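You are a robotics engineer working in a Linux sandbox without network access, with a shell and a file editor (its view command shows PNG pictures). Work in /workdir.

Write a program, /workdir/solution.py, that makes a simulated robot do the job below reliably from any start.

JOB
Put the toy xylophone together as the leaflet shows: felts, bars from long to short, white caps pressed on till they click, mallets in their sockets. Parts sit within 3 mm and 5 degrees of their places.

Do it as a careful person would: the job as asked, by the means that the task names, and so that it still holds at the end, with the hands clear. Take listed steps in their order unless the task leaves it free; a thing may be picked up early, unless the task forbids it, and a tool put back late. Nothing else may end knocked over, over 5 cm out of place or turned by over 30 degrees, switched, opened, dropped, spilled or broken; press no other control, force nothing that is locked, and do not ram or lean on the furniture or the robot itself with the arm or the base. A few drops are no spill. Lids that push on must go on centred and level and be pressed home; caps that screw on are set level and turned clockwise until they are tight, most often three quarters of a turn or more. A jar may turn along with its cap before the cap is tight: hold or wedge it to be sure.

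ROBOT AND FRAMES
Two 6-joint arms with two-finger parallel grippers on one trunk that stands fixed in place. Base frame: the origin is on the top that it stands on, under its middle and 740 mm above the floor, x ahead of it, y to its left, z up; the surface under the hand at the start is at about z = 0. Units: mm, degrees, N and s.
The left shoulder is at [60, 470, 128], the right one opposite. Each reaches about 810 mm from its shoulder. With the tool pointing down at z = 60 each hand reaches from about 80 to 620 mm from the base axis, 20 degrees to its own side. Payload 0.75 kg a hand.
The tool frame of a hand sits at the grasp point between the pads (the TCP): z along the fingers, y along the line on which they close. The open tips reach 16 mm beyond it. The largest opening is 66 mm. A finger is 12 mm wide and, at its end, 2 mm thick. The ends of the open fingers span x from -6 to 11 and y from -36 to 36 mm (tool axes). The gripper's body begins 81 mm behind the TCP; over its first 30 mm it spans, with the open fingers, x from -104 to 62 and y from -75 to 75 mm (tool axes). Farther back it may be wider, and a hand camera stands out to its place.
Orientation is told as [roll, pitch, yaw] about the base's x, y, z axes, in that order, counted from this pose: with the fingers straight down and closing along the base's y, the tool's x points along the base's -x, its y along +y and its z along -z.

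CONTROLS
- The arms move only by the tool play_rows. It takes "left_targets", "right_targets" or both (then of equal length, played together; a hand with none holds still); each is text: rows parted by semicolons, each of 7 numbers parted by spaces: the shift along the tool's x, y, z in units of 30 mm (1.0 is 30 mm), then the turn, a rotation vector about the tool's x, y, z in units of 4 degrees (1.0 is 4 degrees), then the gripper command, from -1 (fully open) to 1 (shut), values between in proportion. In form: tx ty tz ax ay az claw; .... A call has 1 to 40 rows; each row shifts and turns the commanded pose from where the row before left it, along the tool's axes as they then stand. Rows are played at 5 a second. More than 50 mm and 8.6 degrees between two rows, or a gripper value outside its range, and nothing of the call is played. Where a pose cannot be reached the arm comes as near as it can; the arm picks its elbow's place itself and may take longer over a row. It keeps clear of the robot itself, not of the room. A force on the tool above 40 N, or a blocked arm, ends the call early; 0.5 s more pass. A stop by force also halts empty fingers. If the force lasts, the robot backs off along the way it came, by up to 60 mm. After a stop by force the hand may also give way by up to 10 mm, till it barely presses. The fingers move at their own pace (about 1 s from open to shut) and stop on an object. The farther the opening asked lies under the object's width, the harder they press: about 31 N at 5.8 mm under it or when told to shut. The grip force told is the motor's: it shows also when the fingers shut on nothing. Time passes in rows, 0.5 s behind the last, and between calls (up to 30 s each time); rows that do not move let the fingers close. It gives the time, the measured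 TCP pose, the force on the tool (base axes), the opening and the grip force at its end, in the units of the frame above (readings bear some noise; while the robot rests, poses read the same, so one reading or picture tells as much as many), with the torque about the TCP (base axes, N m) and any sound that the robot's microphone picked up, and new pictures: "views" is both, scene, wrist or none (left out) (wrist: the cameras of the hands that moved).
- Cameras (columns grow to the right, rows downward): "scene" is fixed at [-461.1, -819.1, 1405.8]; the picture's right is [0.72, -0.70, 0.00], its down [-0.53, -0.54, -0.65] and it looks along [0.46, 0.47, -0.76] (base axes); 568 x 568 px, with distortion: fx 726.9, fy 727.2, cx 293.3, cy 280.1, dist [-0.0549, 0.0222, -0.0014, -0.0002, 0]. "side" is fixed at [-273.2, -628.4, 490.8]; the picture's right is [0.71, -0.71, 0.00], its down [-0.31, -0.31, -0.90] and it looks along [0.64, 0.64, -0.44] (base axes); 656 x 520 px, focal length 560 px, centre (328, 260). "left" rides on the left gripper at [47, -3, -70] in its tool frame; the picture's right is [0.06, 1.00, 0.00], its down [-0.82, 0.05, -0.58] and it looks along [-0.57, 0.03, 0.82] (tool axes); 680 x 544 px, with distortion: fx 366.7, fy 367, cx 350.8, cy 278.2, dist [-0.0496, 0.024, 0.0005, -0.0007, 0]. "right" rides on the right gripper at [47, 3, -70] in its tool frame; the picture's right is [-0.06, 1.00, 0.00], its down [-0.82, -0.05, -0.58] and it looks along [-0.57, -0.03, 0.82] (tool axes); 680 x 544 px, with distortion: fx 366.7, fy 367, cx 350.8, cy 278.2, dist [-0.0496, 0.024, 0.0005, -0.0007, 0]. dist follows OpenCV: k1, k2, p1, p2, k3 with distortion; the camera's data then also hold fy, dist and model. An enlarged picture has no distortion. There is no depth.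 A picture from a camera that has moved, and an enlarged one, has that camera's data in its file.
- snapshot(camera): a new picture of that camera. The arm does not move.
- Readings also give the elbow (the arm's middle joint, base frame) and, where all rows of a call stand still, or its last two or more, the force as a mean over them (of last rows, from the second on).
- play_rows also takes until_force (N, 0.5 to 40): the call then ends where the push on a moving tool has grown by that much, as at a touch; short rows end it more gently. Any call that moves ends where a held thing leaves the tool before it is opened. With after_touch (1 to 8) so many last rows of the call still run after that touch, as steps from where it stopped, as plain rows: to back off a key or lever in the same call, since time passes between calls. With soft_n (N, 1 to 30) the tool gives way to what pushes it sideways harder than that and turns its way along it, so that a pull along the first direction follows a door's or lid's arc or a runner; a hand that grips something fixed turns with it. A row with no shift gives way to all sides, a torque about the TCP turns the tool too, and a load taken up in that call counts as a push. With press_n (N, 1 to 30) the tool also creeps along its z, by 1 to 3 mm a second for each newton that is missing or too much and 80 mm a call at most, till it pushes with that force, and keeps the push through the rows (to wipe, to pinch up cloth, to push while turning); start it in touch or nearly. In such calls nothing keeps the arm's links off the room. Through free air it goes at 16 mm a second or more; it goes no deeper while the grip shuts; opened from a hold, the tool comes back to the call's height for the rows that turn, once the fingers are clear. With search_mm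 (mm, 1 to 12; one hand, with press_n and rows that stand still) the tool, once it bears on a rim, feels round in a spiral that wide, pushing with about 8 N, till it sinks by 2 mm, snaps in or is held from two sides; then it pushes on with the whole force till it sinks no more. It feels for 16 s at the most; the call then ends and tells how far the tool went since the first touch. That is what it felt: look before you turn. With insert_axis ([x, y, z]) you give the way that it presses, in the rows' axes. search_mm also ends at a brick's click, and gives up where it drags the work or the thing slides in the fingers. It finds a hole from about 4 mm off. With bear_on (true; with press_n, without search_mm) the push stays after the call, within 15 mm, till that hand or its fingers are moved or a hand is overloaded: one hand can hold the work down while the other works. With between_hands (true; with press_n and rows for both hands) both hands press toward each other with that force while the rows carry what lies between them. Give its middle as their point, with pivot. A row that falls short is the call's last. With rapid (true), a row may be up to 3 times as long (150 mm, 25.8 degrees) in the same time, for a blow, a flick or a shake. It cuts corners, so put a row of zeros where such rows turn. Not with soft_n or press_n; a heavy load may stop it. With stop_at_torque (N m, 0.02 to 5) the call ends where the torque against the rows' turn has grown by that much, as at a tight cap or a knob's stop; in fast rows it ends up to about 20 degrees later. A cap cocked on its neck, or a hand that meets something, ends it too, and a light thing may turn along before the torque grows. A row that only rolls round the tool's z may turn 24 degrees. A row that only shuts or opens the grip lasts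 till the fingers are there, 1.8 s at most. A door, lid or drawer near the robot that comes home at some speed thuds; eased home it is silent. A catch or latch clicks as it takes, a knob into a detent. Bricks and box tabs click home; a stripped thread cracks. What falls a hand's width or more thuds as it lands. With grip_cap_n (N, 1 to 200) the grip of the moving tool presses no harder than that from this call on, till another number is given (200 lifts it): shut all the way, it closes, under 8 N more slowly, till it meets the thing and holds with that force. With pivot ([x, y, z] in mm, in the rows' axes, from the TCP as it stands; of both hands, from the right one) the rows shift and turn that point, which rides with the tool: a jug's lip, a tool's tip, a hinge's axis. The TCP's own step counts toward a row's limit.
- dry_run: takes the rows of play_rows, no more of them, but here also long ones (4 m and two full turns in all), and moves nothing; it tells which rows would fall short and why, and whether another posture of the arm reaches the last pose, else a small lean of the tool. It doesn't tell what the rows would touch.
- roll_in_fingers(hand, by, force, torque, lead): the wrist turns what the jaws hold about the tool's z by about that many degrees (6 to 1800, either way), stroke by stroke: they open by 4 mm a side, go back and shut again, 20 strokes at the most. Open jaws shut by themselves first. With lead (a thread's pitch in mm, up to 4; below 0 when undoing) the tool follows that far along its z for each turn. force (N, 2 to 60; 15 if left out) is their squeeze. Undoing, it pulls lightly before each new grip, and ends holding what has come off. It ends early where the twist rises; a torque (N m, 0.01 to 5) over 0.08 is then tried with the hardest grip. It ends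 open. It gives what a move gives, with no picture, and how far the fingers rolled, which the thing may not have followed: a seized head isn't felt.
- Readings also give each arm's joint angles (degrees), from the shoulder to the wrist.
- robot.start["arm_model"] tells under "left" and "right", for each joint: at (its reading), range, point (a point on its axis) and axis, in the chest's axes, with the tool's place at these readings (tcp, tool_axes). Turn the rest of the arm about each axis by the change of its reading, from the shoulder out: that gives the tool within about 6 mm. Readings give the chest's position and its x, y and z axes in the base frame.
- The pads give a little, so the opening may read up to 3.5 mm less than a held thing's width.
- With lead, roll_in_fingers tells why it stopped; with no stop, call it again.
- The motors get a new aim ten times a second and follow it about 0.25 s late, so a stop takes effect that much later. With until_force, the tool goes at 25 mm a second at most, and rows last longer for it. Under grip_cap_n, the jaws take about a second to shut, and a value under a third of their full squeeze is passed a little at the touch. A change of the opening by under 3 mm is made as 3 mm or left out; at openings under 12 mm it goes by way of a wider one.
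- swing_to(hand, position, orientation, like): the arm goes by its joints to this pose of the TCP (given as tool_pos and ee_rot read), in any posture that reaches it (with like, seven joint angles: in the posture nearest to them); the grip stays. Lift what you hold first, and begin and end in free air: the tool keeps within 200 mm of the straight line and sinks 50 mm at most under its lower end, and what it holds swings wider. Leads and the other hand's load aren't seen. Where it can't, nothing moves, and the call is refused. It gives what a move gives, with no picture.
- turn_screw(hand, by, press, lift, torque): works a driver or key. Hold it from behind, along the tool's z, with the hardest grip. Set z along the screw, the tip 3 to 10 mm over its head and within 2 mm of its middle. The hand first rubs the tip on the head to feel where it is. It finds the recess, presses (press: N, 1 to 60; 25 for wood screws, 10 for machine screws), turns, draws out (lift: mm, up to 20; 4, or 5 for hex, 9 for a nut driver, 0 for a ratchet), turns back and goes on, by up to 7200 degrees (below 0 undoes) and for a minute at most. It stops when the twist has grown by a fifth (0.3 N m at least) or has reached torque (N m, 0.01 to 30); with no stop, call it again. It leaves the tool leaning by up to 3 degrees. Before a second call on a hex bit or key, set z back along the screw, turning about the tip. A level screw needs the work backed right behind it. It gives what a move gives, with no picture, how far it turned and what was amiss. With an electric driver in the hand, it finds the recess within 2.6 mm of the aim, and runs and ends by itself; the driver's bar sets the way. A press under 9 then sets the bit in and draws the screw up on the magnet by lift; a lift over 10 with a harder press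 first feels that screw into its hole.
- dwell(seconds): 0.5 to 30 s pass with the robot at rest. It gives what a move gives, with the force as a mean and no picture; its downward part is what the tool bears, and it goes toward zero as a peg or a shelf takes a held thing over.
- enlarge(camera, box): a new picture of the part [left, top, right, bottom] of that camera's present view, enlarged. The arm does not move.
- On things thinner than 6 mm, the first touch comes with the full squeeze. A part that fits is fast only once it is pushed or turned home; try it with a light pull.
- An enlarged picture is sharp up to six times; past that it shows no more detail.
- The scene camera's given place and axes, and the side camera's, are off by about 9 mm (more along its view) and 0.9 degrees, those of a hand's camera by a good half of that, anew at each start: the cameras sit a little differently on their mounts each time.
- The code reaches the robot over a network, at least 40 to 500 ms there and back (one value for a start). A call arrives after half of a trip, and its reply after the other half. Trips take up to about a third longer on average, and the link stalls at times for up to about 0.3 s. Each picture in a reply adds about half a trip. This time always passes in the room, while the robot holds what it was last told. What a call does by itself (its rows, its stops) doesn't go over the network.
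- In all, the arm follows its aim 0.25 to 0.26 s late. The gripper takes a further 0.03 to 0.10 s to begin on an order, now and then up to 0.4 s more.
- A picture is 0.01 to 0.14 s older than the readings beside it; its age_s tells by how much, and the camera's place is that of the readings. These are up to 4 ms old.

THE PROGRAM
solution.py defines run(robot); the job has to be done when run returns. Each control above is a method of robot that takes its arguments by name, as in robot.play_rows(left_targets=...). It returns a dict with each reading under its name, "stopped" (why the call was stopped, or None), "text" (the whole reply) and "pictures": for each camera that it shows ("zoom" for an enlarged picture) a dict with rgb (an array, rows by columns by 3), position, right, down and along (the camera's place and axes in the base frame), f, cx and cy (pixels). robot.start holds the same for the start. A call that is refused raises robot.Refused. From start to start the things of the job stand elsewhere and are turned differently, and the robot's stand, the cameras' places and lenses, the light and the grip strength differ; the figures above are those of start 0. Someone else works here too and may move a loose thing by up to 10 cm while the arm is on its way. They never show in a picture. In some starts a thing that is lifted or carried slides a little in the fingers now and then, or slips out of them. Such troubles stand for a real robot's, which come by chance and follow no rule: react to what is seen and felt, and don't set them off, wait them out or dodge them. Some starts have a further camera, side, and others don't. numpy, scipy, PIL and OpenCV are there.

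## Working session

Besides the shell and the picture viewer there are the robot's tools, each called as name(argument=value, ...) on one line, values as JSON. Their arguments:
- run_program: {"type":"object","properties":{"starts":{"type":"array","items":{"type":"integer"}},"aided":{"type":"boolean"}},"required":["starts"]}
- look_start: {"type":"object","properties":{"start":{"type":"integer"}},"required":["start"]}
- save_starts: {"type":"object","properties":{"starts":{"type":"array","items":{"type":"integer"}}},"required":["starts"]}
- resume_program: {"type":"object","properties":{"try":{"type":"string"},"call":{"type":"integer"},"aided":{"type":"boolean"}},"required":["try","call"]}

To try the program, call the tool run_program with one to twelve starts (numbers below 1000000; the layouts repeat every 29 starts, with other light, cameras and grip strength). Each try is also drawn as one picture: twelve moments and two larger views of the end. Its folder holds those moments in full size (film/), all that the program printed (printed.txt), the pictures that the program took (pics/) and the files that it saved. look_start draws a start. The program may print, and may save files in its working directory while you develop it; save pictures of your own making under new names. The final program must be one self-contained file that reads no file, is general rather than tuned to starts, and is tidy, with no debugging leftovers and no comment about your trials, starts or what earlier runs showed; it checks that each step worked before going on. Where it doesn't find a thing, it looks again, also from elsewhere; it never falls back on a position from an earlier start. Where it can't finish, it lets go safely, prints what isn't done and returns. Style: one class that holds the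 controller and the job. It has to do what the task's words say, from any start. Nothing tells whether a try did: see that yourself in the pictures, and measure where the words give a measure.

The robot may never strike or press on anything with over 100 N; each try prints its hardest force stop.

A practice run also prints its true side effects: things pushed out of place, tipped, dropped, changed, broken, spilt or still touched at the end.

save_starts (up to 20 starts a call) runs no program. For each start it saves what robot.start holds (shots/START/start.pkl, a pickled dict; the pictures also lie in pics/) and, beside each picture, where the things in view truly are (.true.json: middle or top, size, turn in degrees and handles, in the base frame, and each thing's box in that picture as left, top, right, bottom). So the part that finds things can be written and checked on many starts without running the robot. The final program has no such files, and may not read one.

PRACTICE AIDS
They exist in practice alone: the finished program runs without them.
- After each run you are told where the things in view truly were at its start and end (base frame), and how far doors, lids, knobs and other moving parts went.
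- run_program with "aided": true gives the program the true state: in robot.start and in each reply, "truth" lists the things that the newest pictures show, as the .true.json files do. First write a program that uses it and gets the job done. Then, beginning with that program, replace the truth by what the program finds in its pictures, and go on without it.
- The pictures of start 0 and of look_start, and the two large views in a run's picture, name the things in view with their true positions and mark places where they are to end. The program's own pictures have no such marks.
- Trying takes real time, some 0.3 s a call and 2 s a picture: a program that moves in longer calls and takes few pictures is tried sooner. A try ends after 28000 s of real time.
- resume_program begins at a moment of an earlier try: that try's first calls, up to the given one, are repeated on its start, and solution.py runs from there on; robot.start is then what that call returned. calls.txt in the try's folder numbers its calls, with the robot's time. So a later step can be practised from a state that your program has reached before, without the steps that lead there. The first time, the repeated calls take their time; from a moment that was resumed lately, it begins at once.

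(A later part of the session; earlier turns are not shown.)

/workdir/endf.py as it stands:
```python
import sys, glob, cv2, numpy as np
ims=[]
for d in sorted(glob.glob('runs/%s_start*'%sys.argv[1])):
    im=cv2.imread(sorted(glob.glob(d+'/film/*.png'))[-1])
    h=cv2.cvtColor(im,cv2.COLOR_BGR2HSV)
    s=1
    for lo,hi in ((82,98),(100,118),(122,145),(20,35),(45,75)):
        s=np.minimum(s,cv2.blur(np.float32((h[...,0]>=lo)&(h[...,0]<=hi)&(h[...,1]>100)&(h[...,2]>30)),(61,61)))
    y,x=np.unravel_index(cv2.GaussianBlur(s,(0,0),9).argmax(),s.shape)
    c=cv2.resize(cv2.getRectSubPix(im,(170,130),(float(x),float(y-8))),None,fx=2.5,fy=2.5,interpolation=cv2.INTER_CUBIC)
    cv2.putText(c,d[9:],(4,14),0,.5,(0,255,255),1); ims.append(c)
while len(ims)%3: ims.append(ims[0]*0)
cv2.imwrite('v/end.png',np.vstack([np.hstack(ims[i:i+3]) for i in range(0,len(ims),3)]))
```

View /workdir/v/end.png

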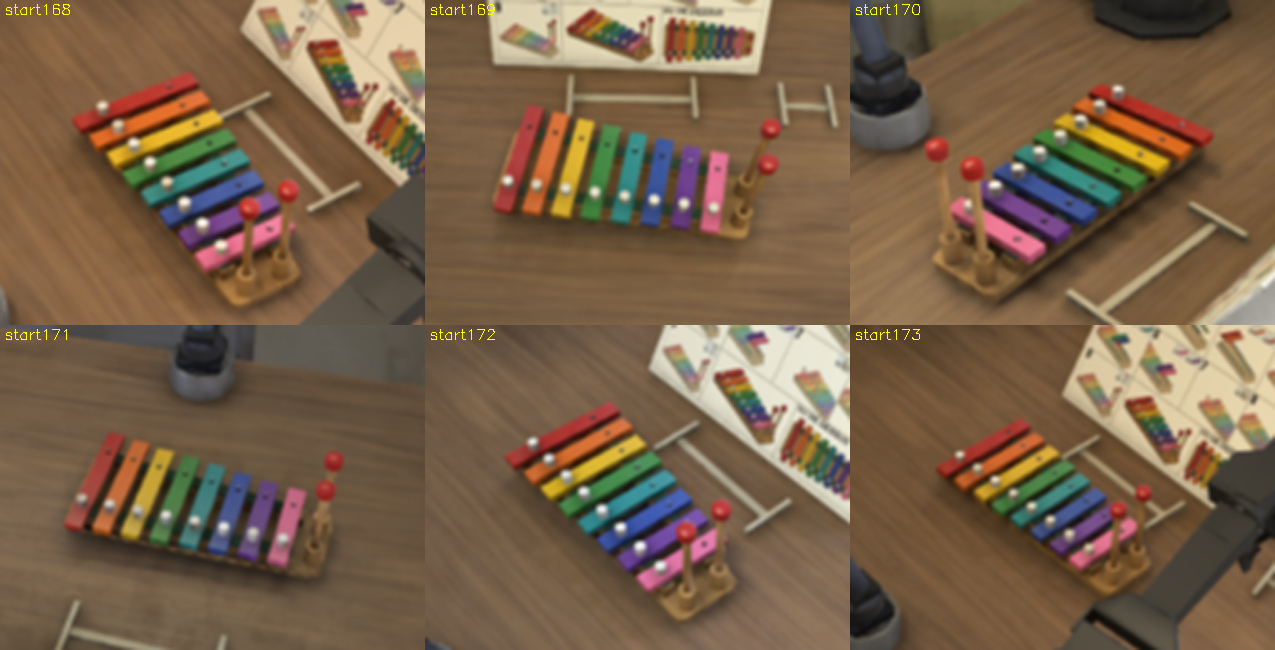

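run_program(starts=[174,175,176,177,178,179])

```text
start 174: the program ran to its end; ended at 1409 s after 1244 calls; force stops 0; side effects: none; picture: runs/058_start174/film.png
truly, at the start (base frame, mm): xylophone frame middle [334.0, 22.0, 28.0], turned -83.0 degrees; felt strip middle [456.0, -10.0, 13.0], turned -90.0 degrees; felt strip middle [504.0, -10.0, 13.0], turned -90.0 degrees; red xylophone bar middle [301.0, -369.0, 5.0], turned 51.0 degrees; orange xylophone bar middle [313.0, 328.0, 5.0], turned 82.0 degrees; yellow xylophone bar middle [409.0, -302.0, 5.0], turned -87.0 degrees; green xylophone bar middle [163.0, 35.0, 5.0], turned 62.0 degrees; teal xylophone bar middle [434.0, 335.0, 5.0], turned -77.0 degrees; blue xylophone bar middle [93.0, -251.0, 5.0], turned -92.0 degrees; purple xylophone bar middle [86.0, 216.0, 5.0], turned 12.0 degrees; pink xylophone bar middle [162.0, -167.0, 5.0], turned 98.0 degrees; wooden mallet middle [500.0, -326.0, 15.0], turned -175.0 degrees; wooden mallet middle [544.0, -322.0, 15.0], turned 5.0 degrees; pin cap middle [563.0, 234.0, 7.0], turned -103.0 degrees; pin cap middle [256.0, 295.0, 7.0], turned -41.0 degrees; pin cap middle [193.0, 179.0, 7.0], turned 136.0 degrees
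truly, at the end (base frame, mm): xylophone frame middle [333.0, 23.0, 28.0], turned -83.0 degrees; felt strip middle [291.0, 33.0, 33.0], turned -80.0 degrees; felt strip middle [371.0, 42.0, 33.0], turned -86.0 degrees; red xylophone bar middle [317.0, 168.0, 40.0], turned -173.0 degrees; orange xylophone bar middle [320.0, 131.0, 40.0], turned -174.0 degrees; yellow xylophone bar middle [323.0, 94.0, 40.0], turned -173.0 degrees; green xylophone bar middle [329.0, 56.0, 40.0], turned 7.0 degrees; teal xylophone bar middle [334.0, 18.0, 40.0], turned -173.0 degrees; blue xylophone bar middle [337.0, -19.0, 40.0], turned 7.0 degrees; purple xylophone bar middle [342.0, -57.0, 40.0], turned 7.0 degrees; pink xylophone bar middle [347.0, -95.0, 40.0], turned -173.0 degrees; wooden mallet middle [328.0, -138.0, 89.0], turned 103.0 degrees; wooden mallet middle [376.0, -132.0, 89.0], turned 122.0 degrees; pin cap middle [301.0, -24.0, 53.0], turned -106.0 degrees; pin cap middle [281.0, 88.0, 53.0], turned -154.0 degrees; pin cap middle [315.0, -99.0, 53.0], turned 59.0 degrees
cap 7: it cannot be made out in the fingers
The xylophone is put together.

start 175: the program ran to its end; ended at 1198 s after 1150 calls; force stops 0; side effects: none; picture: runs/058_start175/film.png
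truly, at the start (base frame, mm): xylophone frame middle [343.0, 26.0, 28.0], turned -94.0 degrees; felt strip middle [459.0, 27.0, 13.0], turned -89.0 degrees; felt strip middle [507.0, 27.0, 13.0], turned -89.0 degrees; red xylophone bar middle [631.0, -299.0, 5.0], turned -47.0 degrees; orange xylophone bar middle [589.0, 480.0, 5.0], turned -117.0 degrees; yellow xylophone bar middle [159.0, -27.0, 5.0], turned -98.0 degrees; green xylophone bar middle [224.0, 313.0, 5.0], turned 160.0 degrees; teal xylophone bar middle [314.0, 483.0, 5.0], turned -39.0 degrees; blue xylophone bar middle [106.0, -258.0, 5.0], turned -119.0 degrees; purple xylophone bar middle [165.0, 112.0, 5.0], turned -172.0 degrees; pink xylophone bar middle [300.0, -326.0, 5.0], turned 86.0 degrees; wooden mallet middle [468.0, -241.0, 15.0], turned 180.0 degrees; wooden mallet middle [512.0, -241.0, 15.0], turned 0.0 degrees; pin cap middle [400.0, 480.0, 7.0], turned -128.0 degrees; pin cap middle [446.0, 202.0, 7.0], turned 172.0 degrees; pin cap middle [223.0, 187.0, 7.0], turned -65.0 degrees
truly, at the end (base frame, mm): xylophone frame middle [343.0, 26.0, 28.0], turned -94.0 degrees; felt strip middle [304.0, 43.0, 33.0], turned -91.0 degrees; felt strip middle [384.0, 37.0, 33.0], turned -97.0 degrees; red xylophone bar middle [353.0, 172.0, 40.0], turned -4.0 degrees; orange xylophone bar middle [350.0, 134.0, 40.0], turned -4.0 degrees; yellow xylophone bar middle [347.0, 96.0, 40.0], turned 176.0 degrees; green xylophone bar middle [345.0, 59.0, 40.0], turned -4.0 degrees; teal xylophone bar middle [342.0, 21.0, 40.0], turned 176.0 degrees; blue xylophone bar middle [340.0, -17.0, 40.0], turned -4.0 degrees; purple xylophone bar middle [337.0, -55.0, 40.0], turned 176.0 degrees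; pink xylophone bar middle [334.0, -92.0, 40.0], turned -4.0 degrees; wooden mallet middle [308.0, -131.0, 89.0], turned 76.0 degrees; wooden mallet middle [355.0, -134.0, 89.0], turned 107.0 degrees; pin cap middle [305.0, 176.0, 53.0], turned 150.0 degrees; pin cap middle [302.0, -53.0, 53.0], turned 6.0 degrees; pin cap middle [301.0, -91.0, 53.0], turned -145.0 degrees
The xylophone is put together.

start 176: the program ran to its end; ended at 1143 s after 1209 calls; force stops 0; side effects: none; picture: runs/058_start176/film.png
truly, at the start (base frame, mm): xylophone frame middle [278.0, -22.0, 28.0], turned -88.0 degrees; felt strip middle [394.0, 26.0, 13.0], turned -85.0 degrees; felt strip middle [442.0, 31.0, 13.0], turned -85.0 degrees; red xylophone bar middle [276.0, -334.0, 5.0], turned -121.0 degrees; orange xylophone bar middle [285.0, 269.0, 5.0], turned 104.0 degrees; yellow xylophone bar middle [360.0, -353.0, 5.0], turned -88.0 degrees; green xylophone bar middle [49.0, 194.0, 5.0], turned -150.0 degrees; teal xylophone bar middle [382.0, 296.0, 5.0], turned -81.0 degrees; blue xylophone bar middle [109.0, 51.0, 5.0], turned -115.0 degrees; purple xylophone bar middle [100.0, 331.0, 5.0], turned 41.0 degrees; pink xylophone bar middle [130.0, -193.0, 5.0], turned 54.0 degrees; wooden mallet middle [412.0, -250.0, 15.0], turned 178.0 degrees; wooden mallet middle [457.0, -252.0, 15.0], turned -2.0 degrees; pin cap middle [303.0, 441.0, 7.0], turned 59.0 degrees; pin cap middle [222.0, 296.0, 7.0], turned 66.0 degrees; pin cap middle [200.0, 236.0, 7.0], turned -71.0 degrees
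truly, at the end (base frame, mm): xylophone frame middle [278.0, -21.0, 28.0], turned -88.0 degrees; felt strip middle [238.0, -8.0, 33.0], turned -85.0 degrees; felt strip middle [318.0, -7.0, 33.0], turned -91.0 degrees; red xylophone bar middle [274.0, 126.0, 40.0], turned -178.0 degrees; orange xylophone bar middle [274.0, 88.0, 40.0], turned 2.0 degrees; yellow xylophone bar middle [275.0, 50.0, 40.0], turned -178.0 degrees; green xylophone bar middle [276.0, 12.0, 40.0], turned -178.0 degrees; teal xylophone bar middle [277.0, -26.0, 40.0], turned -178.0 degrees; blue xylophone bar middle [280.0, -64.0, 40.0], turned 2.0 degrees; purple xylophone bar middle [280.0, -102.0, 40.0], turned 2.0 degrees; pink xylophone bar middle [282.0, -140.0, 40.0], turned -178.0 degrees; wooden mallet middle [259.0, -181.0, 89.0], turned 68.0 degrees; wooden mallet middle [307.0, -179.0, 89.0], turned 115.0 degrees; pin cap middle [225.0, 124.0, 53.0], turned 123.0 degrees; pin cap middle [238.0, -27.0, 53.0], turned 143.0 degrees; pin cap middle [245.0, -103.0, 53.0], turned 20.0 degrees
The xylophone is put together.

start 177: the program ran to its end; ended at 996 s after 1066 calls; force stops 0; side effects: none; picture: runs/058_start177/film.png
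truly, at the start (base frame, mm): xylophone frame middle [319.0, 23.0, 28.0], turned -89.0 degrees; felt strip middle [428.0, 64.0, 13.0], turned -89.0 degrees; felt strip middle [476.0, 66.0, 13.0], turned -89.0 degrees; red xylophone bar middle [313.0, -275.0, 5.0], turned -68.0 degrees; orange xylophone bar middle [366.0, 315.0, 5.0], turned -81.0 degrees; yellow xylophone bar middle [408.0, -266.0, 5.0], turned -93.0 degrees; green xylophone bar middle [512.0, 443.0, 5.0], turned 171.0 degrees; teal xylophone bar middle [221.0, 402.0, 5.0], turned 48.0 degrees; blue xylophone bar middle [176.0, -239.0, 5.0], turned 69.0 degrees; purple xylophone bar middle [174.0, -71.0, 5.0], turned -140.0 degrees; pink xylophone bar middle [436.0, -390.0, 5.0], turned -177.0 degrees; wooden mallet middle [468.0, -241.0, 15.0], turned 180.0 degrees; wooden mallet middle [512.0, -241.0, 15.0], turned 0.0 degrees; pin cap middle [512.0, 330.0, 7.0], turned 109.0 degrees; pin cap middle [302.0, 419.0, 7.0], turned -78.0 degrees; pin cap middle [376.0, 418.0, 7.0], turned -177.0 degrees
truly, at the end (base frame, mm): xylophone frame middle [319.0, 23.0, 28.0], turned -89.0 degrees; felt strip middle [279.0, 36.0, 33.0], turned -85.0 degrees; felt strip middle [360.0, 38.0, 33.0], turned -92.0 degrees; red xylophone bar middle [316.0, 170.0, 40.0], turned -179.0 degrees; orange xylophone bar middle [317.0, 131.0, 40.0], turned -179.0 degrees; yellow xylophone bar middle [318.0, 94.0, 40.0], turned 1.0 degrees; green xylophone bar middle [318.0, 56.0, 40.0], turned -178.0 degrees; teal xylophone bar middle [319.0, 18.0, 40.0], turned -179.0 degrees; blue xylophone bar middle [320.0, -21.0, 40.0], turned -179.0 degrees; purple xylophone bar middle [321.0, -58.0, 40.0], turned -179.0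 degrees; pink xylophone bar middle [322.0, -96.0, 40.0], turned -179.0 degrees; wooden mallet middle [298.0, -137.0, 89.0], turned 97.0 degrees; wooden mallet middle [347.0, -136.0, 89.0], turned 149.0 degrees; pin cap middle [277.0, 55.0, 53.0], turned -39.0 degrees; pin cap middle [268.0, 169.0, 53.0], turned 90.0 degrees; pin cap middle [283.0, -21.0, 53.0], turned -98.0 degrees
The xylophone is put together.

start 178: the program ran to its end; ended at 1180 s after 1123 calls; force stops 0; side effects: none; picture: runs/058_start178/film.png
truly, at the start (base frame, mm): xylophone frame middle [346.0, 120.0, 28.0], turned -91.0 degrees; felt strip middle [455.0, 92.0, 13.0], turned -93.0 degrees; felt strip middle [503.0, 89.0, 13.0], turned -93.0 degrees; red xylophone bar middle [116.0, -267.0, 5.0], turned -59.0 degrees; orange xylophone bar middle [238.0, 394.0, 5.0], turned -98.0 degrees; yellow xylophone bar middle [402.0, -182.0, 5.0], turned -92.0 degrees; green xylophone bar middle [52.0, 232.0, 5.0], turned 90.0 degrees; teal xylophone bar middle [402.0, 432.0, 5.0], turned -83.0 degrees; blue xylophone bar middle [105.0, -49.0, 5.0], turned -99.0 degrees; purple xylophone bar middle [170.0, 145.0, 5.0], turned 14.0 degrees; pink xylophone bar middle [298.0, -230.0, 5.0], turned -91.0 degrees; wooden mallet middle [474.0, -207.0, 15.0], turned 165.0 degrees; wooden mallet middle [517.0, -218.0, 15.0], turned -15.0 degrees; pin cap middle [516.0, 342.0, 7.0], turned 90.0 degrees; pin cap middle [110.0, 216.0, 7.0], turned -172.0 degrees; pin cap middle [479.0, 355.0, 7.0], turned -87.0 degrees
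truly, at the end (base frame, mm): xylophone frame middle [346.0, 120.0, 28.0], turned -91.0 degrees; felt strip middle [306.0, 135.0, 33.0], turned 91.0 degrees; felt strip middle [388.0, 134.0, 33.0], turned -95.0 degrees; red xylophone bar middle [350.0, 267.0, 40.0], turned 179.0 degrees; orange xylophone bar middle [350.0, 229.0, 40.0], turned 179.0 degrees; yellow xylophone bar middle [348.0, 191.0, 40.0], turned -1.0 degrees; green xylophone bar middle [347.0, 154.0, 40.0], turned 179.0 degrees; teal xylophone bar middle [347.0, 115.0, 40.0], turned 179.0 degrees; blue xylophone bar middle [345.0, 77.0, 40.0], turned 179.0 degrees; purple xylophone bar middle [345.0, 40.0, 40.0], turned -2.0 degrees; pink xylophone bar middle [343.0, 2.0, 40.0], turned 178.0 degrees; wooden mallet middle [318.0, -39.0, 89.0], turned 78.0 degrees; wooden mallet middle [367.0, -39.0, 89.0], turned 113.0 degrees; pin cap middle [307.0, 116.0, 53.0], turned -75.0 degrees; pin cap middle [309.0, 40.0, 53.0], turned 138.0 degrees; pin cap middle [306.0, 154.0, 53.0], turned -73.0 degrees
The xylophone is put together.

start 179: the program ran to its end; ended at 1380 s after 1162 calls; force stops 0; side effects: none; picture: runs/058_start179/film.png
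truly, at the start (base frame, mm): xylophone frame middle [312.0, 30.0, 28.0], turned -92.0 degrees; felt strip middle [421.0, 50.0, 13.0], turned -92.0 degrees; felt strip middle [469.0, 48.0, 13.0], turned -92.0 degrees; red xylophone bar middle [246.0, -358.0, 5.0], turned -81.0 degrees; orange xylophone bar middle [250.0, 406.0, 5.0], turned -94.0 degrees; yellow xylophone bar middle [409.0, -301.0, 5.0], turned -90.0 degrees; green xylophone bar middle [442.0, 374.0, 5.0], turned -81.0 degrees; teal xylophone bar middle [150.0, 137.0, 5.0], turned -23.0 degrees; blue xylophone bar middle [119.0, -186.0, 5.0], turned -161.0 degrees; purple xylophone bar middle [104.0, 213.0, 5.0], turned -8.0 degrees; pink xylophone bar middle [314.0, -286.0, 5.0], turned -84.0 degrees; wooden mallet middle [461.0, -243.0, 15.0], turned 179.0 degrees; wooden mallet middle [506.0, -244.0, 15.0], turned -1.0 degrees; pin cap middle [426.0, 251.0, 7.0], turned 173.0 degrees; pin cap middle [376.0, 243.0, 7.0], turned 133.0 degrees; pin cap middle [569.0, 323.0, 7.0], turned 97.0 degrees
truly, at the end (base frame, mm): xylophone frame middle [312.0, 30.0, 28.0], turned -92.0 degrees; felt strip middle [273.0, 44.0, 33.0], turned -89.0 degrees; felt strip middle [354.0, 42.0, 33.0], turned -96.0 degrees; red xylophone bar middle [319.0, 176.0, 40.0], turned 178.0 degrees; orange xylophone bar middle [316.0, 139.0, 40.0], turned 177.0 degrees; yellow xylophone bar middle [316.0, 102.0, 40.0], turned 177.0 degrees; green xylophone bar middle [313.0, 64.0, 40.0], turned -2.0 degrees; teal xylophone bar middle [311.0, 25.0, 40.0], turned 178.0 degrees; blue xylophone bar middle [310.0, -13.0, 40.0], turned 178.0 degrees; purple xylophone bar middle [308.0, -50.0, 40.0], turned -3.0 degrees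; pink xylophone bar middle [308.0, -89.0, 40.0], turned 178.0 degrees; wooden mallet middle [282.0, -128.0, 89.0], turned 77.0 degrees; wooden mallet middle [330.0, -130.0, 89.0], turned 111.0 degrees; pin cap middle [273.0, -50.0, 53.0], turned -111.0 degrees; pin cap middle [274.0, -88.0, 53.0], turned -167.0 degrees; pin cap middle [271.0, 65.0, 53.0], turned -7.0 degrees
The xylophone is put together.
```

```bash
cd /workdir && cmp solution.py solution_057.py && echo same && python endf.py 058 && cat meas2.py && python meas2.py <<E
174:333 23 -83|291 33 -80 371 42 -86|317 168 -173 320 131 -174 323 94 -173 329 56 7 334 18 -173 337 -19 7 342 -57 7 347 -95 -173|328 -138 376 -132|301 -24 281 88 315 -99
175:343 26 -94|304 43 -91 384 37 -97|353 172 -4 350 134 -4 347 96 176 345 59 -4 342 21 176 340 -17 -4 337 -55 176 334 -92 -4|308 -131 355 -134|305 176 302 -53 301 -91
176:278 -21 -88|238 -8 -85 318 -7 -91|274 126 -178 274 88 2 275 50 -178 276 12 -178 277 -26 -178 280 -64 2 280 -102 2 282 -140 -178|259 -181 307 -179|225 124 238 -27 245 -103
177:319 23 -89|279 36 -85 360 38 -92|316 170 -179 317 131 -179 318 94 1 318 56 -178 319 18 -179 320 -21 -179 321 -58 -179 322 -96 -179|298 -137 347 -136|277 55 268 169 283 -21
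178:346 120 -91|306 135 91 388 134 -95|350 267 179 350 229 179 348 191 -1 347 154 179 347 115 179 345 77 179 345 40 -2 343 2 178|318 -39 367 -39|307 116 309 40 306 154
179:312 30 -92|273 44 -89 354 42 -96|319 176 178 316 139 177 316 102 177 313 64 -2 311 25 178 310 -13 178 308 -50 -3 308 -89 178|282 -128 330 -130|273 -50 274 -88 271 65
E
for s in 174 175 176 177 178 179; do echo == $s; cat runs/058_start$s/printed.txt; done; for s in 168 169 170 171 172 173; do echo == $s; cat runs/057_start$s/printed.txt; done; ls runs/058_start178; wc solution.py
```

```text
same
import numpy as np, solution as S
from scipy.optimize import least_squares
# frame x y yaw | felts (x y yaw)*2 | bars (x y yaw)*8 | mallets (x y)*2 | caps (x y)*3
import sys
D=dict(l.strip().split(':') for l in sys.stdin if l.strip())
seats=[[S.felt(i).seat for i in range(2)],[S.bar(i).seat for i in range(8)],[S.mallet(i).seat for i in range(2)],[S.cap(i).seat for i in range(8)]]
for s,t in D.items():
    g=[np.array(x.split(),float) for x in t.split('|')]; f=g[0]
    P=[g[1].reshape(-1,3),g[2].reshape(-1,3),g[3].reshape(-1,2),g[4].reshape(-1,2)]
    def off(v):
        F=S.flat(v[0],v[1],0,v[2]*S.DEG); out=[]
        for k,(p,ss) in enumerate(zip(P,seats)):
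            o=[]
            for j,r in enumerate(p):
                T=F@ss[j] if k==1 else min((F@x for x in ss),key=lambda T:S.norm(T[:2,3]-r[:2]))
                o.append([*(r[:2]-T[:2,3]),(r[2]-S.heading(T)/S.DEG+90)%180-90 if len(r)>2 else 0])
            out.append(np.array(o))
        return out
    # the frame's pose is told rounded: refine it within the rounding on felts, bars and caps
    v=least_squares(lambda v:np.concatenate([off(v)[k].ravel() for k in (0,1,3)]),f,bounds=(f-.5,f+.5)).x
    o=off(v); print(s,'felt %.1f bar %.1f cap %.1f'%tuple(S.norm(o[k][:,:2]).max() for k in (0,1,3)),'turn %.1f'%max(abs(o[k][:,2]).max() for k in (0,1)),'mallets',S.norm(o[2][:,:2]).round(1))
174 felt 0.7 bar 1.9 cap 0.8 turn 0.8 mallets [0.5 0.5]
175 felt 0.9 bar 1.0 cap 0.5 turn 0.3 mallets [0.5 0.6]
176 felt 1.2 bar 1.0 cap 0.6 turn 0.4 mallets [0.3 0.3]
177 felt 0.6 bar 0.9 cap 0.3 turn 0.8 mallets [0.8 0.5]
178 felt 1.0 bar 0.8 cap 0.4 turn 0.8 mallets [1.1 0.6]
179 felt 1.8 bar 1.5 cap 1.0 turn 0.6 mallets [0.7 0.7]
== 174
cap 7: it cannot be made out in the fingers
The xylophone is put together.
== 175
The xylophone is put together.
== 176
The xylophone is put together.
== 177
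The xylophone is put together.
== 178
The xylophone is put together.
== 179
The xylophone is put together.
== 168
yellow bar: it is not where it was
The xylophone is put together.
== 169
cap 2: refused: it found no way there; nothing moved
The xylophone is put together.
== 170
red bar: it is not where it was
The xylophone is put together.
== 171
The xylophone is put together.
== 172
yellow bar: stopped: stopped (left hand): the held thing left the tool; the commanded pose is now the measured one
The xylophone is put together.
== 173
blue bar: it is not where it was
The xylophone is put together.
calls.txt
film
film.png
pics
printed.txt
solution.py
 1727 10978 87150 solution.py
```

View /workdir/v/end.png

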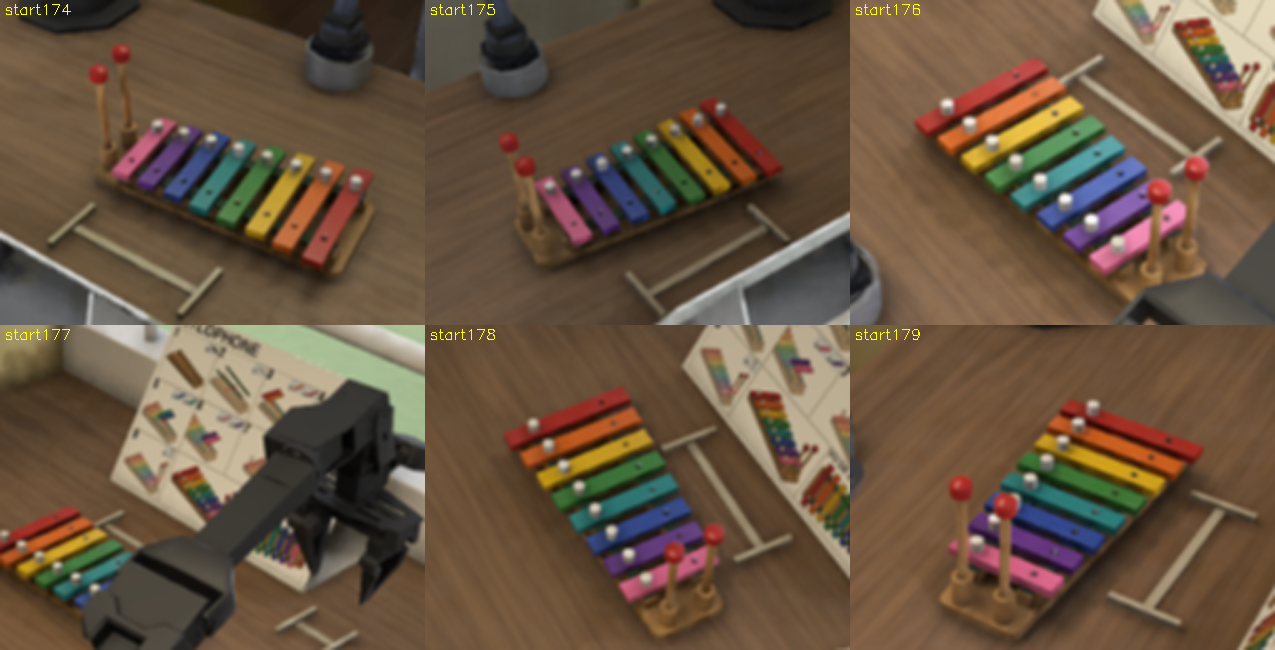

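View /workdir/runs/058_start177/film.png

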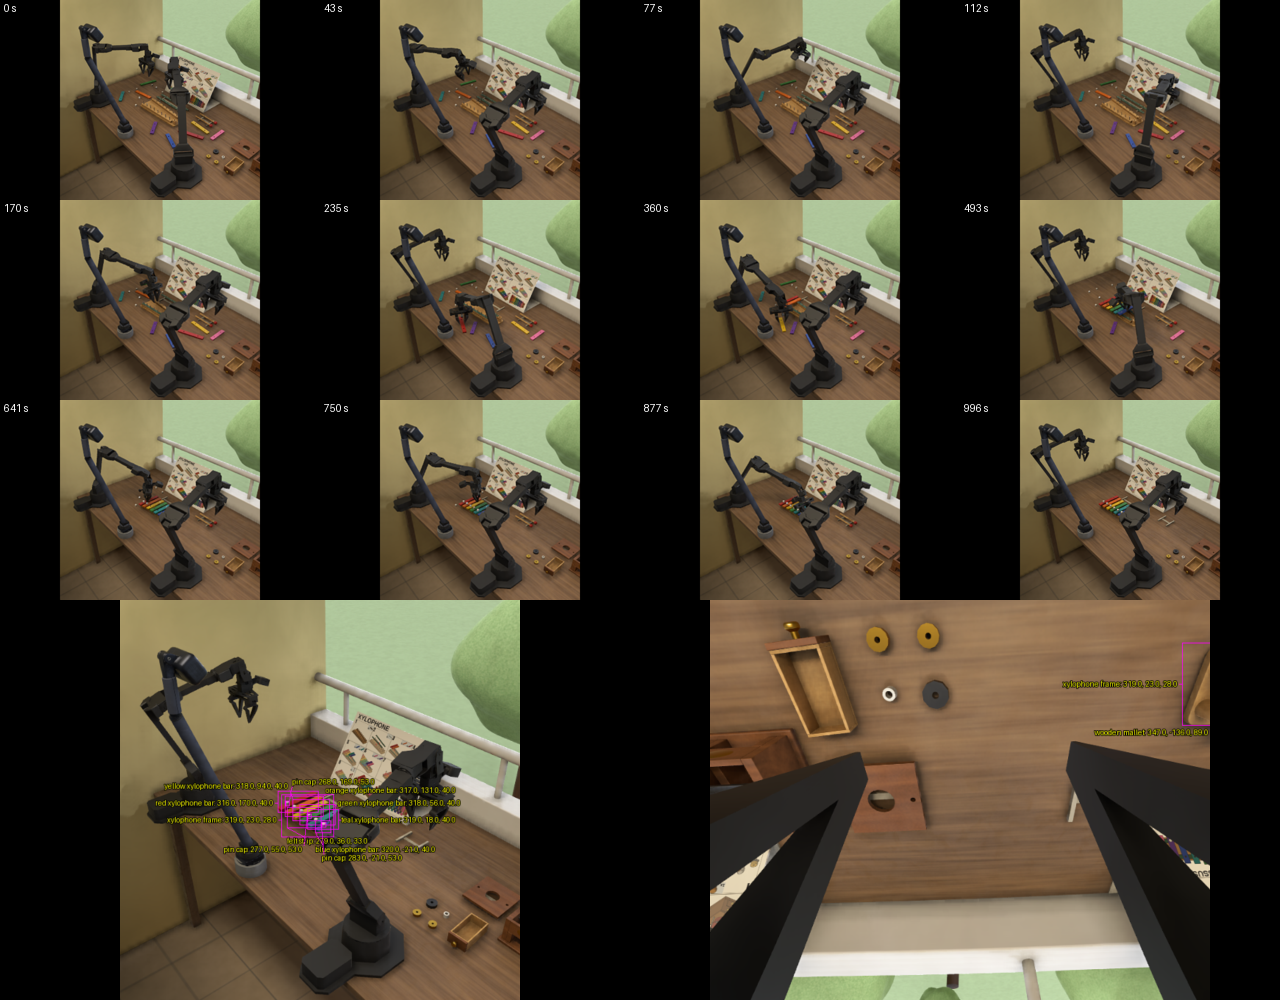

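```bash
cd /workdir && for s in 177 179; do ls runs/058_start$s/film; ls runs/058_start$s/pics | tail -12; done; cat lastv.py; tail -5 runs/058_start177/calls.txt | cut -c1-200; for d in runs/057_start* runs/058_start*; do echo $d $(grep -ci click $d/calls.txt); done
```

```text
00_0s.png
01_43s.png
02_77s.png
03_112s.png
04_170s.png
05_235s.png
06_360s.png
07_493s.png
08_641s.png
09_750s.png
10_877s.png
11_996s.png
913_left.json
913_left.png
946_left.json
946_left.png
950_left.json
950_left.png
953_left.json
953_left.png
968_left.json
968_left.png
996_left.json
996_left.png
00_0s.png
01_54s.png
02_88s.png
03_145s.png
04_231s.png
05_319s.png
06_487s.png
07_636s.png
08_785s.png
09_966s.png
10_1127s.png
11_1380s.png
943_left.json
943_left.png
946_left.json
946_left.png
960_left.json
960_left.png
984_left.json
984_left.png
987_left.json
987_left.png
990_left.json
990_left.png
import sys, glob, cv2, numpy as np, os
d='runs/'+sys.argv[1]; s=float(sys.argv[2]); cols=int(sys.argv[3])
fs=sorted(glob.glob(d+'/pics/*.png'), key=lambda f:int(os.path.basename(f).split('_')[0]))
rows=[]
for k in map(int,sys.argv[4:]):
    im=cv2.resize(cv2.imread(fs[k]),None,fx=s,fy=s,interpolation=cv2.INTER_AREA)
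    cv2.putText(im,'%d '%k+os.path.basename(fs[k])[:-4],(4,14),0,.45,(0,255,255),1); rows.append(im)
while len(rows)%cols: rows.append(rows[0]*0)
cv2.imwrite('v/end.png',np.vstack([np.hstack(rows[i:i+cols]) for i in range(0,len(rows),cols)]))
1062 991.0 s swing_to
1063 992.9 s swing_to
1064 992.9 s snapshot
1065 994.8 s swing_to
1066 996.4 s swing_to
runs/057_start168 0
runs/057_start169 0
runs/057_start170 0
runs/057_start171 0
runs/057_start172 0
runs/057_start173 0
runs/058_start174 0
runs/058_start175 0
runs/058_start176 0
runs/058_start177 0
runs/058_start178 0
runs/058_start179 0
```

```bash
cd /workdir && python - <<E
import glob,os,cv2,numpy as np
rows=[]
for s in (177,179):
    fs=sorted(glob.glob(f'runs/058_start{s}/pics/*.png'), key=lambda f:int(os.path.basename(f).split('_')[0]))
    r=[]
    for f in fs[-2:]:
        im=cv2.resize(cv2.imread(f),(680,544)); cv2.putText(im,f'{s} '+os.path.basename(f),(4,16),0,.55,(0,255,255),1); r.append(im)
    rows.append(np.hstack(r))
cv2.imwrite('v/end.png',np.vstack(rows))
E
grep -n -i "click" solution.py; grep -n -E "open\(|imread|imwrite|pickle|truth|np\.load|np\.save|^class |^import|^from|print\(" solution.py
```

```text
766:        self.working, self.way, self.held, self.clicked = HANDS[0], None, None, False
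775:        self.clicked |= any(sound in str(self.reading.get("heard")) for sound in ("snap", "click"))
835:        Below the height entry it stops at a click, or where it trails the command by give more
855:            if held_up > (12 if free else give) or self.clicked or norm(self.reading[hand + "_force"]) > 33:
1501:        A cap is also pressed till it clicks. A mallet is brought down once more without a push,
1504:        lead, self.clicked = put(self.held.at, part.lead), False
1507:        if entered and part.kind == "cap" and not self.clicked:
1512:        return entered or self.clicked
1537:        """Presses a cap that sits on its pin with the tips of the shut fingers, till it clicks.
1548:            if not self.clicked:
1553:        if not self.clicked:
1555:            raise RuntimeError("it does not click")
1615:            part.stuck = self.clicked = False
1622:        if part.kind == "cap" and not self.clicked:
1624:        part.done, self.clicked = True, False
7:import heapq
8:from contextlib import suppress
9:from functools import lru_cache
10:from itertools import product, takewhile
11:from types import SimpleNamespace as Item
13:import cv2
14:import numpy as np
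15:from scipy.optimize import least_squares
16:from scipy.spatial import ConvexHull
17:from scipy.spatial.transform import Rotation
752:class Assembler:
917:                print(f"on the way to a viewpoint: {trouble}")
1693:                print(f"{part.name}: {trouble}")
1708:                print(f"on withdrawing: {trouble}")
1720:            print(f"Cannot go on: {trouble}")
1723:        print("Not done: " + ", ".join(left) if left else "The xylophone is put together.")
```

View /workdir/v/end.png

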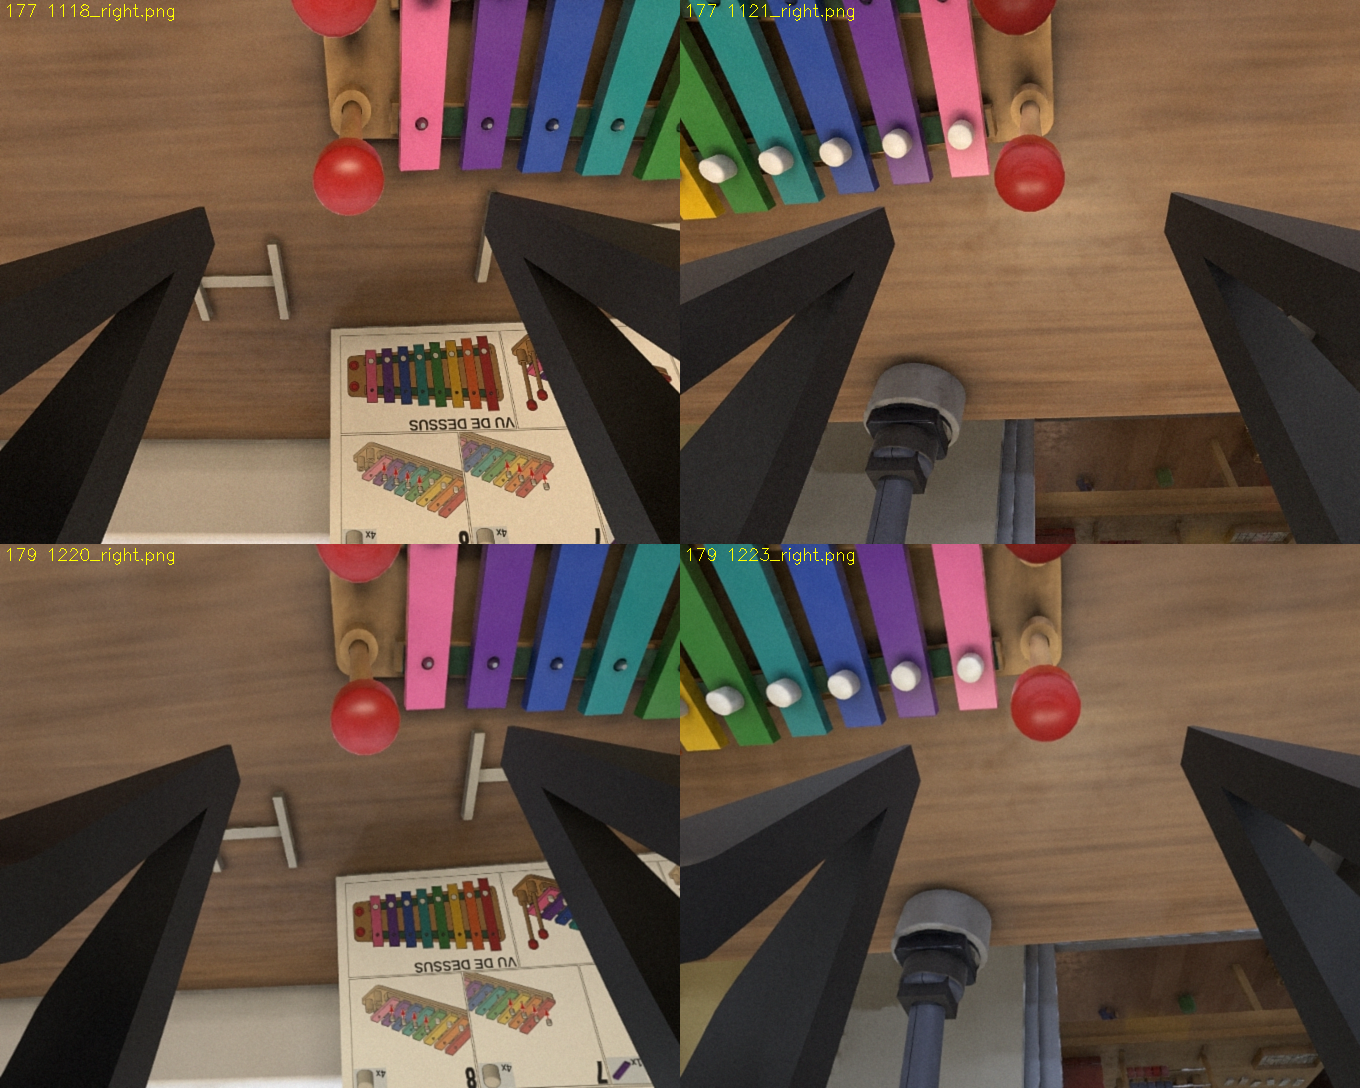

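```bash
cd /workdir && grep -n -i -E "\b(start [0-9]|trial|run [0-9]|debug|todo|practice|earlier run)" solution.py; python -m pyflakes solution.py 2>&1 | head; grep -n -B22 -A6 "cannot be made out in the fingers" solution.py; sed -n 1585,1727p solution.py; ls runs/058_start174/pics/*.png | xargs -n1 basename | sort -n | tail -62 | tr '\n' ' '
```

```text
python3.13: No module named pyflakes
1308-        spread = doubt(at, view.eye, 0.25, 2) + doubt(at, at, (0, 0, 0.4), (1.5, 1.5, 0))
1309-        found = fit(view, self.built(0.5).shape, at, spread, others)
1310-        if found.share < LOCKED:
1311-            wider = fit(view, self.built(0.5).shape, at, 4 * spread, others, WIDE)
1312-            found = wider if wider.share > found.share + 0.03 else found
1313-        if found.share < LOCKED - 0.18 or found.count < 40:
1314-            return None
1315-        spread = found.spread + doubt(found.at, found.at, 0.15, 0.7)
1316-        found = fit(view, self.built(0).shape, found.at, spread, others, WIDE[3:])
1317-        self.frame.at = flat(*found.at[:2, 3], 0, heading(found.at))
1318-        return found.at
1319-
1320-    def see_held(self, view):
1321-        """Measures how the part sits in the fingers; gives its solids."""
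1322-        held, tool = self.held, self.tool(view.hand)
1323-        at, tips, others = tool @ held.at, tool @ pose(place=TIP), self.solids()
1324-        found = fit(view, held.part.shape, at, doubt(at, tips, (0.7, 1.5, 0.7), (1.5, 1.2, 1.0)), others)
1325-        for swung in (0, -10, 10, -22, 22) if found.share < LOCKED + 0.1 else (0,):
1326-            guess = tips @ pose(rot(y=swung * DEG)) @ inv(tips) @ at
1327-            slid = fit(view, held.part.shape, guess, doubt(guess, tips, (1.5, 6, 1.5), (6, 1.2, 4)), others, WIDE)
1328-            found = slid if slid.share > found.share + 0.03 else found
1329-        if found.share < LOCKED - 0.1:
1330:            raise RuntimeError("it cannot be made out in the fingers")
1331-        held.at = inv(tool) @ found.at
1332-        return [placed(found.at, faces) for faces in held.part.shape.solids]
1333-
1334-    def holding(self, hand, part):
1335-        return abs(self.opening(hand) - part.width + 1.2) < 3
1336-
                for hand, along, lean in product(HANDS, (0, -18, 18), (0, 20, -20, 40, -40))]
        _, tool, hand = min(ways, key=lambda way: way[0])
        if tool is None:
            part.lost = True
            raise RuntimeError("it is tipped, and the fingers have no room at it")
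        self.engage(hand)
        self.travel(hand, shifted(tool, z=HOVER + 10))
        self.grip(hand, part.width + 8)
        part.lost = True
        self.glide(hand, tool, TIP, 8, 3)
        self.grip(hand, 0)
        if self.opening(hand) < 5:
            raise RuntimeError("the fingers did not close on it")
        roll, lift = (pose(rot(x=90 * DEG)), 7) if self.opening(hand) < 16 else (flat(), 0)
        self.held = Item(hand=hand, part=part, at=inv(tool) @ level @ roll)
        self.rise(hand, 70)
        self.put_down(shifted(stop, z=lift) @ roll for stop in self.stops(part, solids, 600))
        part.lost = True

    # ------------------------------------------------------------ the steps

    def advance(self, part):
        """Brings a part one carry nearer to its place; tells whether it is home."""
        if part.kind == "bar" and tipped(part, part.at) and part.at[2, 3] < 20:
            self.topple(part)
            return False
        if part.kind == "bar" and abs(part.at[2, 1]) > 0.5:
            self.pluck(part)
            return False
        if not self.seated(part, part.at) or part.stuck:
            part.stuck = self.clicked = False
            way = self.fetch(part)
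            if way.stop is not None:
                self.put_down([way.stop])
                return False
            self.set_in()
            self.check(way.hand, part)
        if part.kind == "cap" and not self.clicked:
            self.push_home(part)
        part.done, self.clicked = True, False
        return True

    def straighten(self, part):
        """Looks down on a mallet; tells whether it stands upright in its socket.

        Where it rests against the socket's rim, the fingers close loosely round its head and tip it back.
        """
        if not self.advance(part):
            return False
        part.done, off = False, np.zeros(3)
        for _ in range(8):
            aim = flat(*put(self.seat(part), HEAD) - (0, 0, 4), heading(self.frame.at))
            yaws = [yaw for yaw in range(75, 286, 15) if abs(off @ rot(z=yaw * DEG)[:, 0]) < 2.5]
            view, seen, tool = self.poise(part, dict.fromkeys(HANDS, aim), yaws, 38)
            hand, off = view.hand, self.see_head(view, part, seen)
            if norm(off) < 3.3:
                part.done = True
                return True
            if abs(unit(off) @ (inv(seen) @ tool)[:3, 1]) > 0.8:
                self.grip(hand, 46)
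                if self.glide(hand, tool, TIP, 16, 3) < 3:
                    self.grip(hand, 24)
                    self.grip(hand, 46)
                self.rise(hand, 40)
                self.grip(hand, 66)
        raise RuntimeError("it keeps leaning")

    def make_room(self, part):
        """Moves a part away from the frame if it lies too close; tells whether it now lies well."""
        if not self.crowded(part, part.at):
            return True
        self.fetch(part)
        self.put_down(self.stops(part, self.room + self.solids(), 600))
        return False

    def recover(self):
        """After a mishap: lays down what is still held, and brings the hand up, open."""
        hand, held = self.held.hand if self.held else self.working, self.held
        tips = put(self.tool(hand), TIP)
        if held and self.holding(hand, held.part):
            self.rise(hand, np.clip(220 - tips[2], 0, 70))
            held.part.at = self.tool(hand) @ held.at
            return self.put_down(self.stops(held.part, self.room + self.solids(), 600))
        if held:
            self.held, held.part.at = None, flat(*tips[:2], held.part.height)
        self.grip(hand, np.clip(self.opening(hand) + 10, 30, 66))
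        self.rise(hand, np.clip(150 - tips[2], 0, 70))
        self.grip(hand, 66)

    def persist(self, step, due):
        """Repeats a step on a part, recovering from mishaps, till it is done; tells whether it is.

        A bar that has come off its pins in the meantime goes back on first.
        """
        troubles = 0
        for _ in range(24):
            part = next((one for one in self.parts if one.fallen and not one.done), due)
            try:
                self.way = None
                if troubles:
                    self.recover()
                for sought in (self.frame, part):
                    if sought.lost:
                        self.search(sought)
                if step(part) and part is due:
                    return True
                troubles = 0
            except RuntimeError as trouble:
                print(f"{part.name}: {trouble}")
                part.failed += [self.way] * bool(self.way)
                troubles += 1
                if troubles > 7:
                    break
        return False

    def withdraw(self):
        """Ends with both hands empty and clear of the work."""
        for _ in range(3):
            try:
                if not all(part.done for part in self.parts):
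                    self.recover()
                return self.park()
            except RuntimeError as trouble:
                print(f"on withdrawing: {trouble}")

    def work(self):
        try:
            self.survey()
            steps = [(self.make_room, part) for part in self.parts if not part.lost and self.crowded(part, part.at)]
            steps += [(self.advance, part) for part in self.parts]
            steps += [(self.straighten, part) for part in self.parts[::-1] if part.kind == "mallet"]
            for step, part in steps:
                if not self.persist(step, part) and step == self.advance:
                    break
        except (RuntimeError, ValueError) as trouble:
            print(f"Cannot go on: {trouble}")
        self.withdraw()
        left = [part.name for part in self.parts if not part.done]
        print("Not done: " + ", ".join(left) if left else "The xylophone is put together.")


def run(robot):
    Assembler(robot).work()
533_right.png 536_right.png 551_right.png 572_right.png 581_left.png 584_left.png 600_left.png 622_left.png 629_right.png 632_right.png 647_right.png 668_right.png 673_left.png 676_left.png 690_left.png 713_left.png 717_left.png 720_left.png 733_left.png 759_left.png 762_left.png 765_left.png 779_left.png 802_left.png 806_left.png 809_left.png 821_left.png 847_left.png 851_left.png 854_left.png 867_left.png 897_left.png 900_left.png 903_left.png 917_left.png 931_left.png 965_left.png 971_right.png 1000_left.png 1003_left.png 1017_left.png 1022_left.png 1047_right.png 1050_right.png 1063_right.png 1091_right.png 1093_right.png 1121_left.png 1125_left.png 1140_left.png 1174_left.png 1179_right.png 1205_right.png 1208_right.png 1220_right.png 1253_right.png 1256_right.png 1259_right.png 1271_right.png 1299_right.png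 1303_right.png 1305_right.png 
```

```bash
cd /workdir && python lastv.py 058_start174 0.24 8 $(seq -64 -17)
```

```text
(no output)
```

View /workdir/v/end.png

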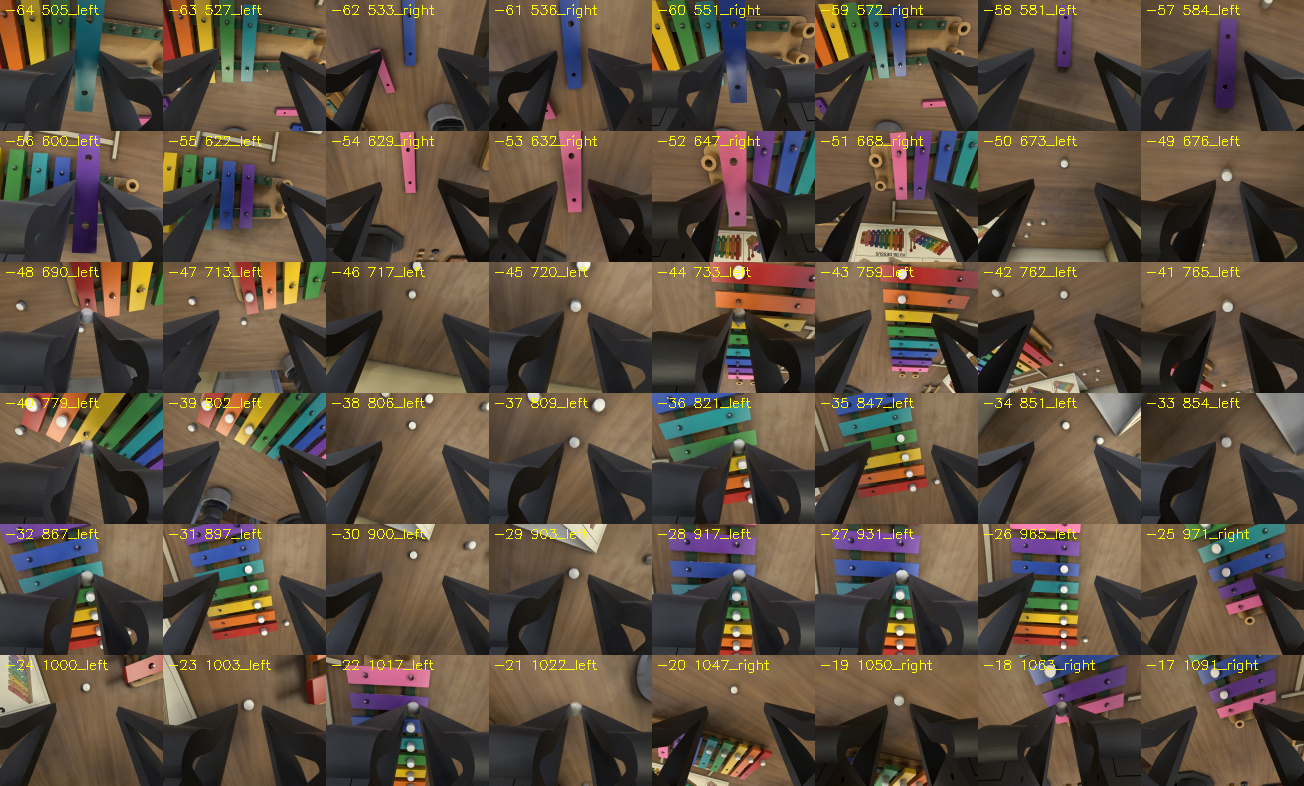

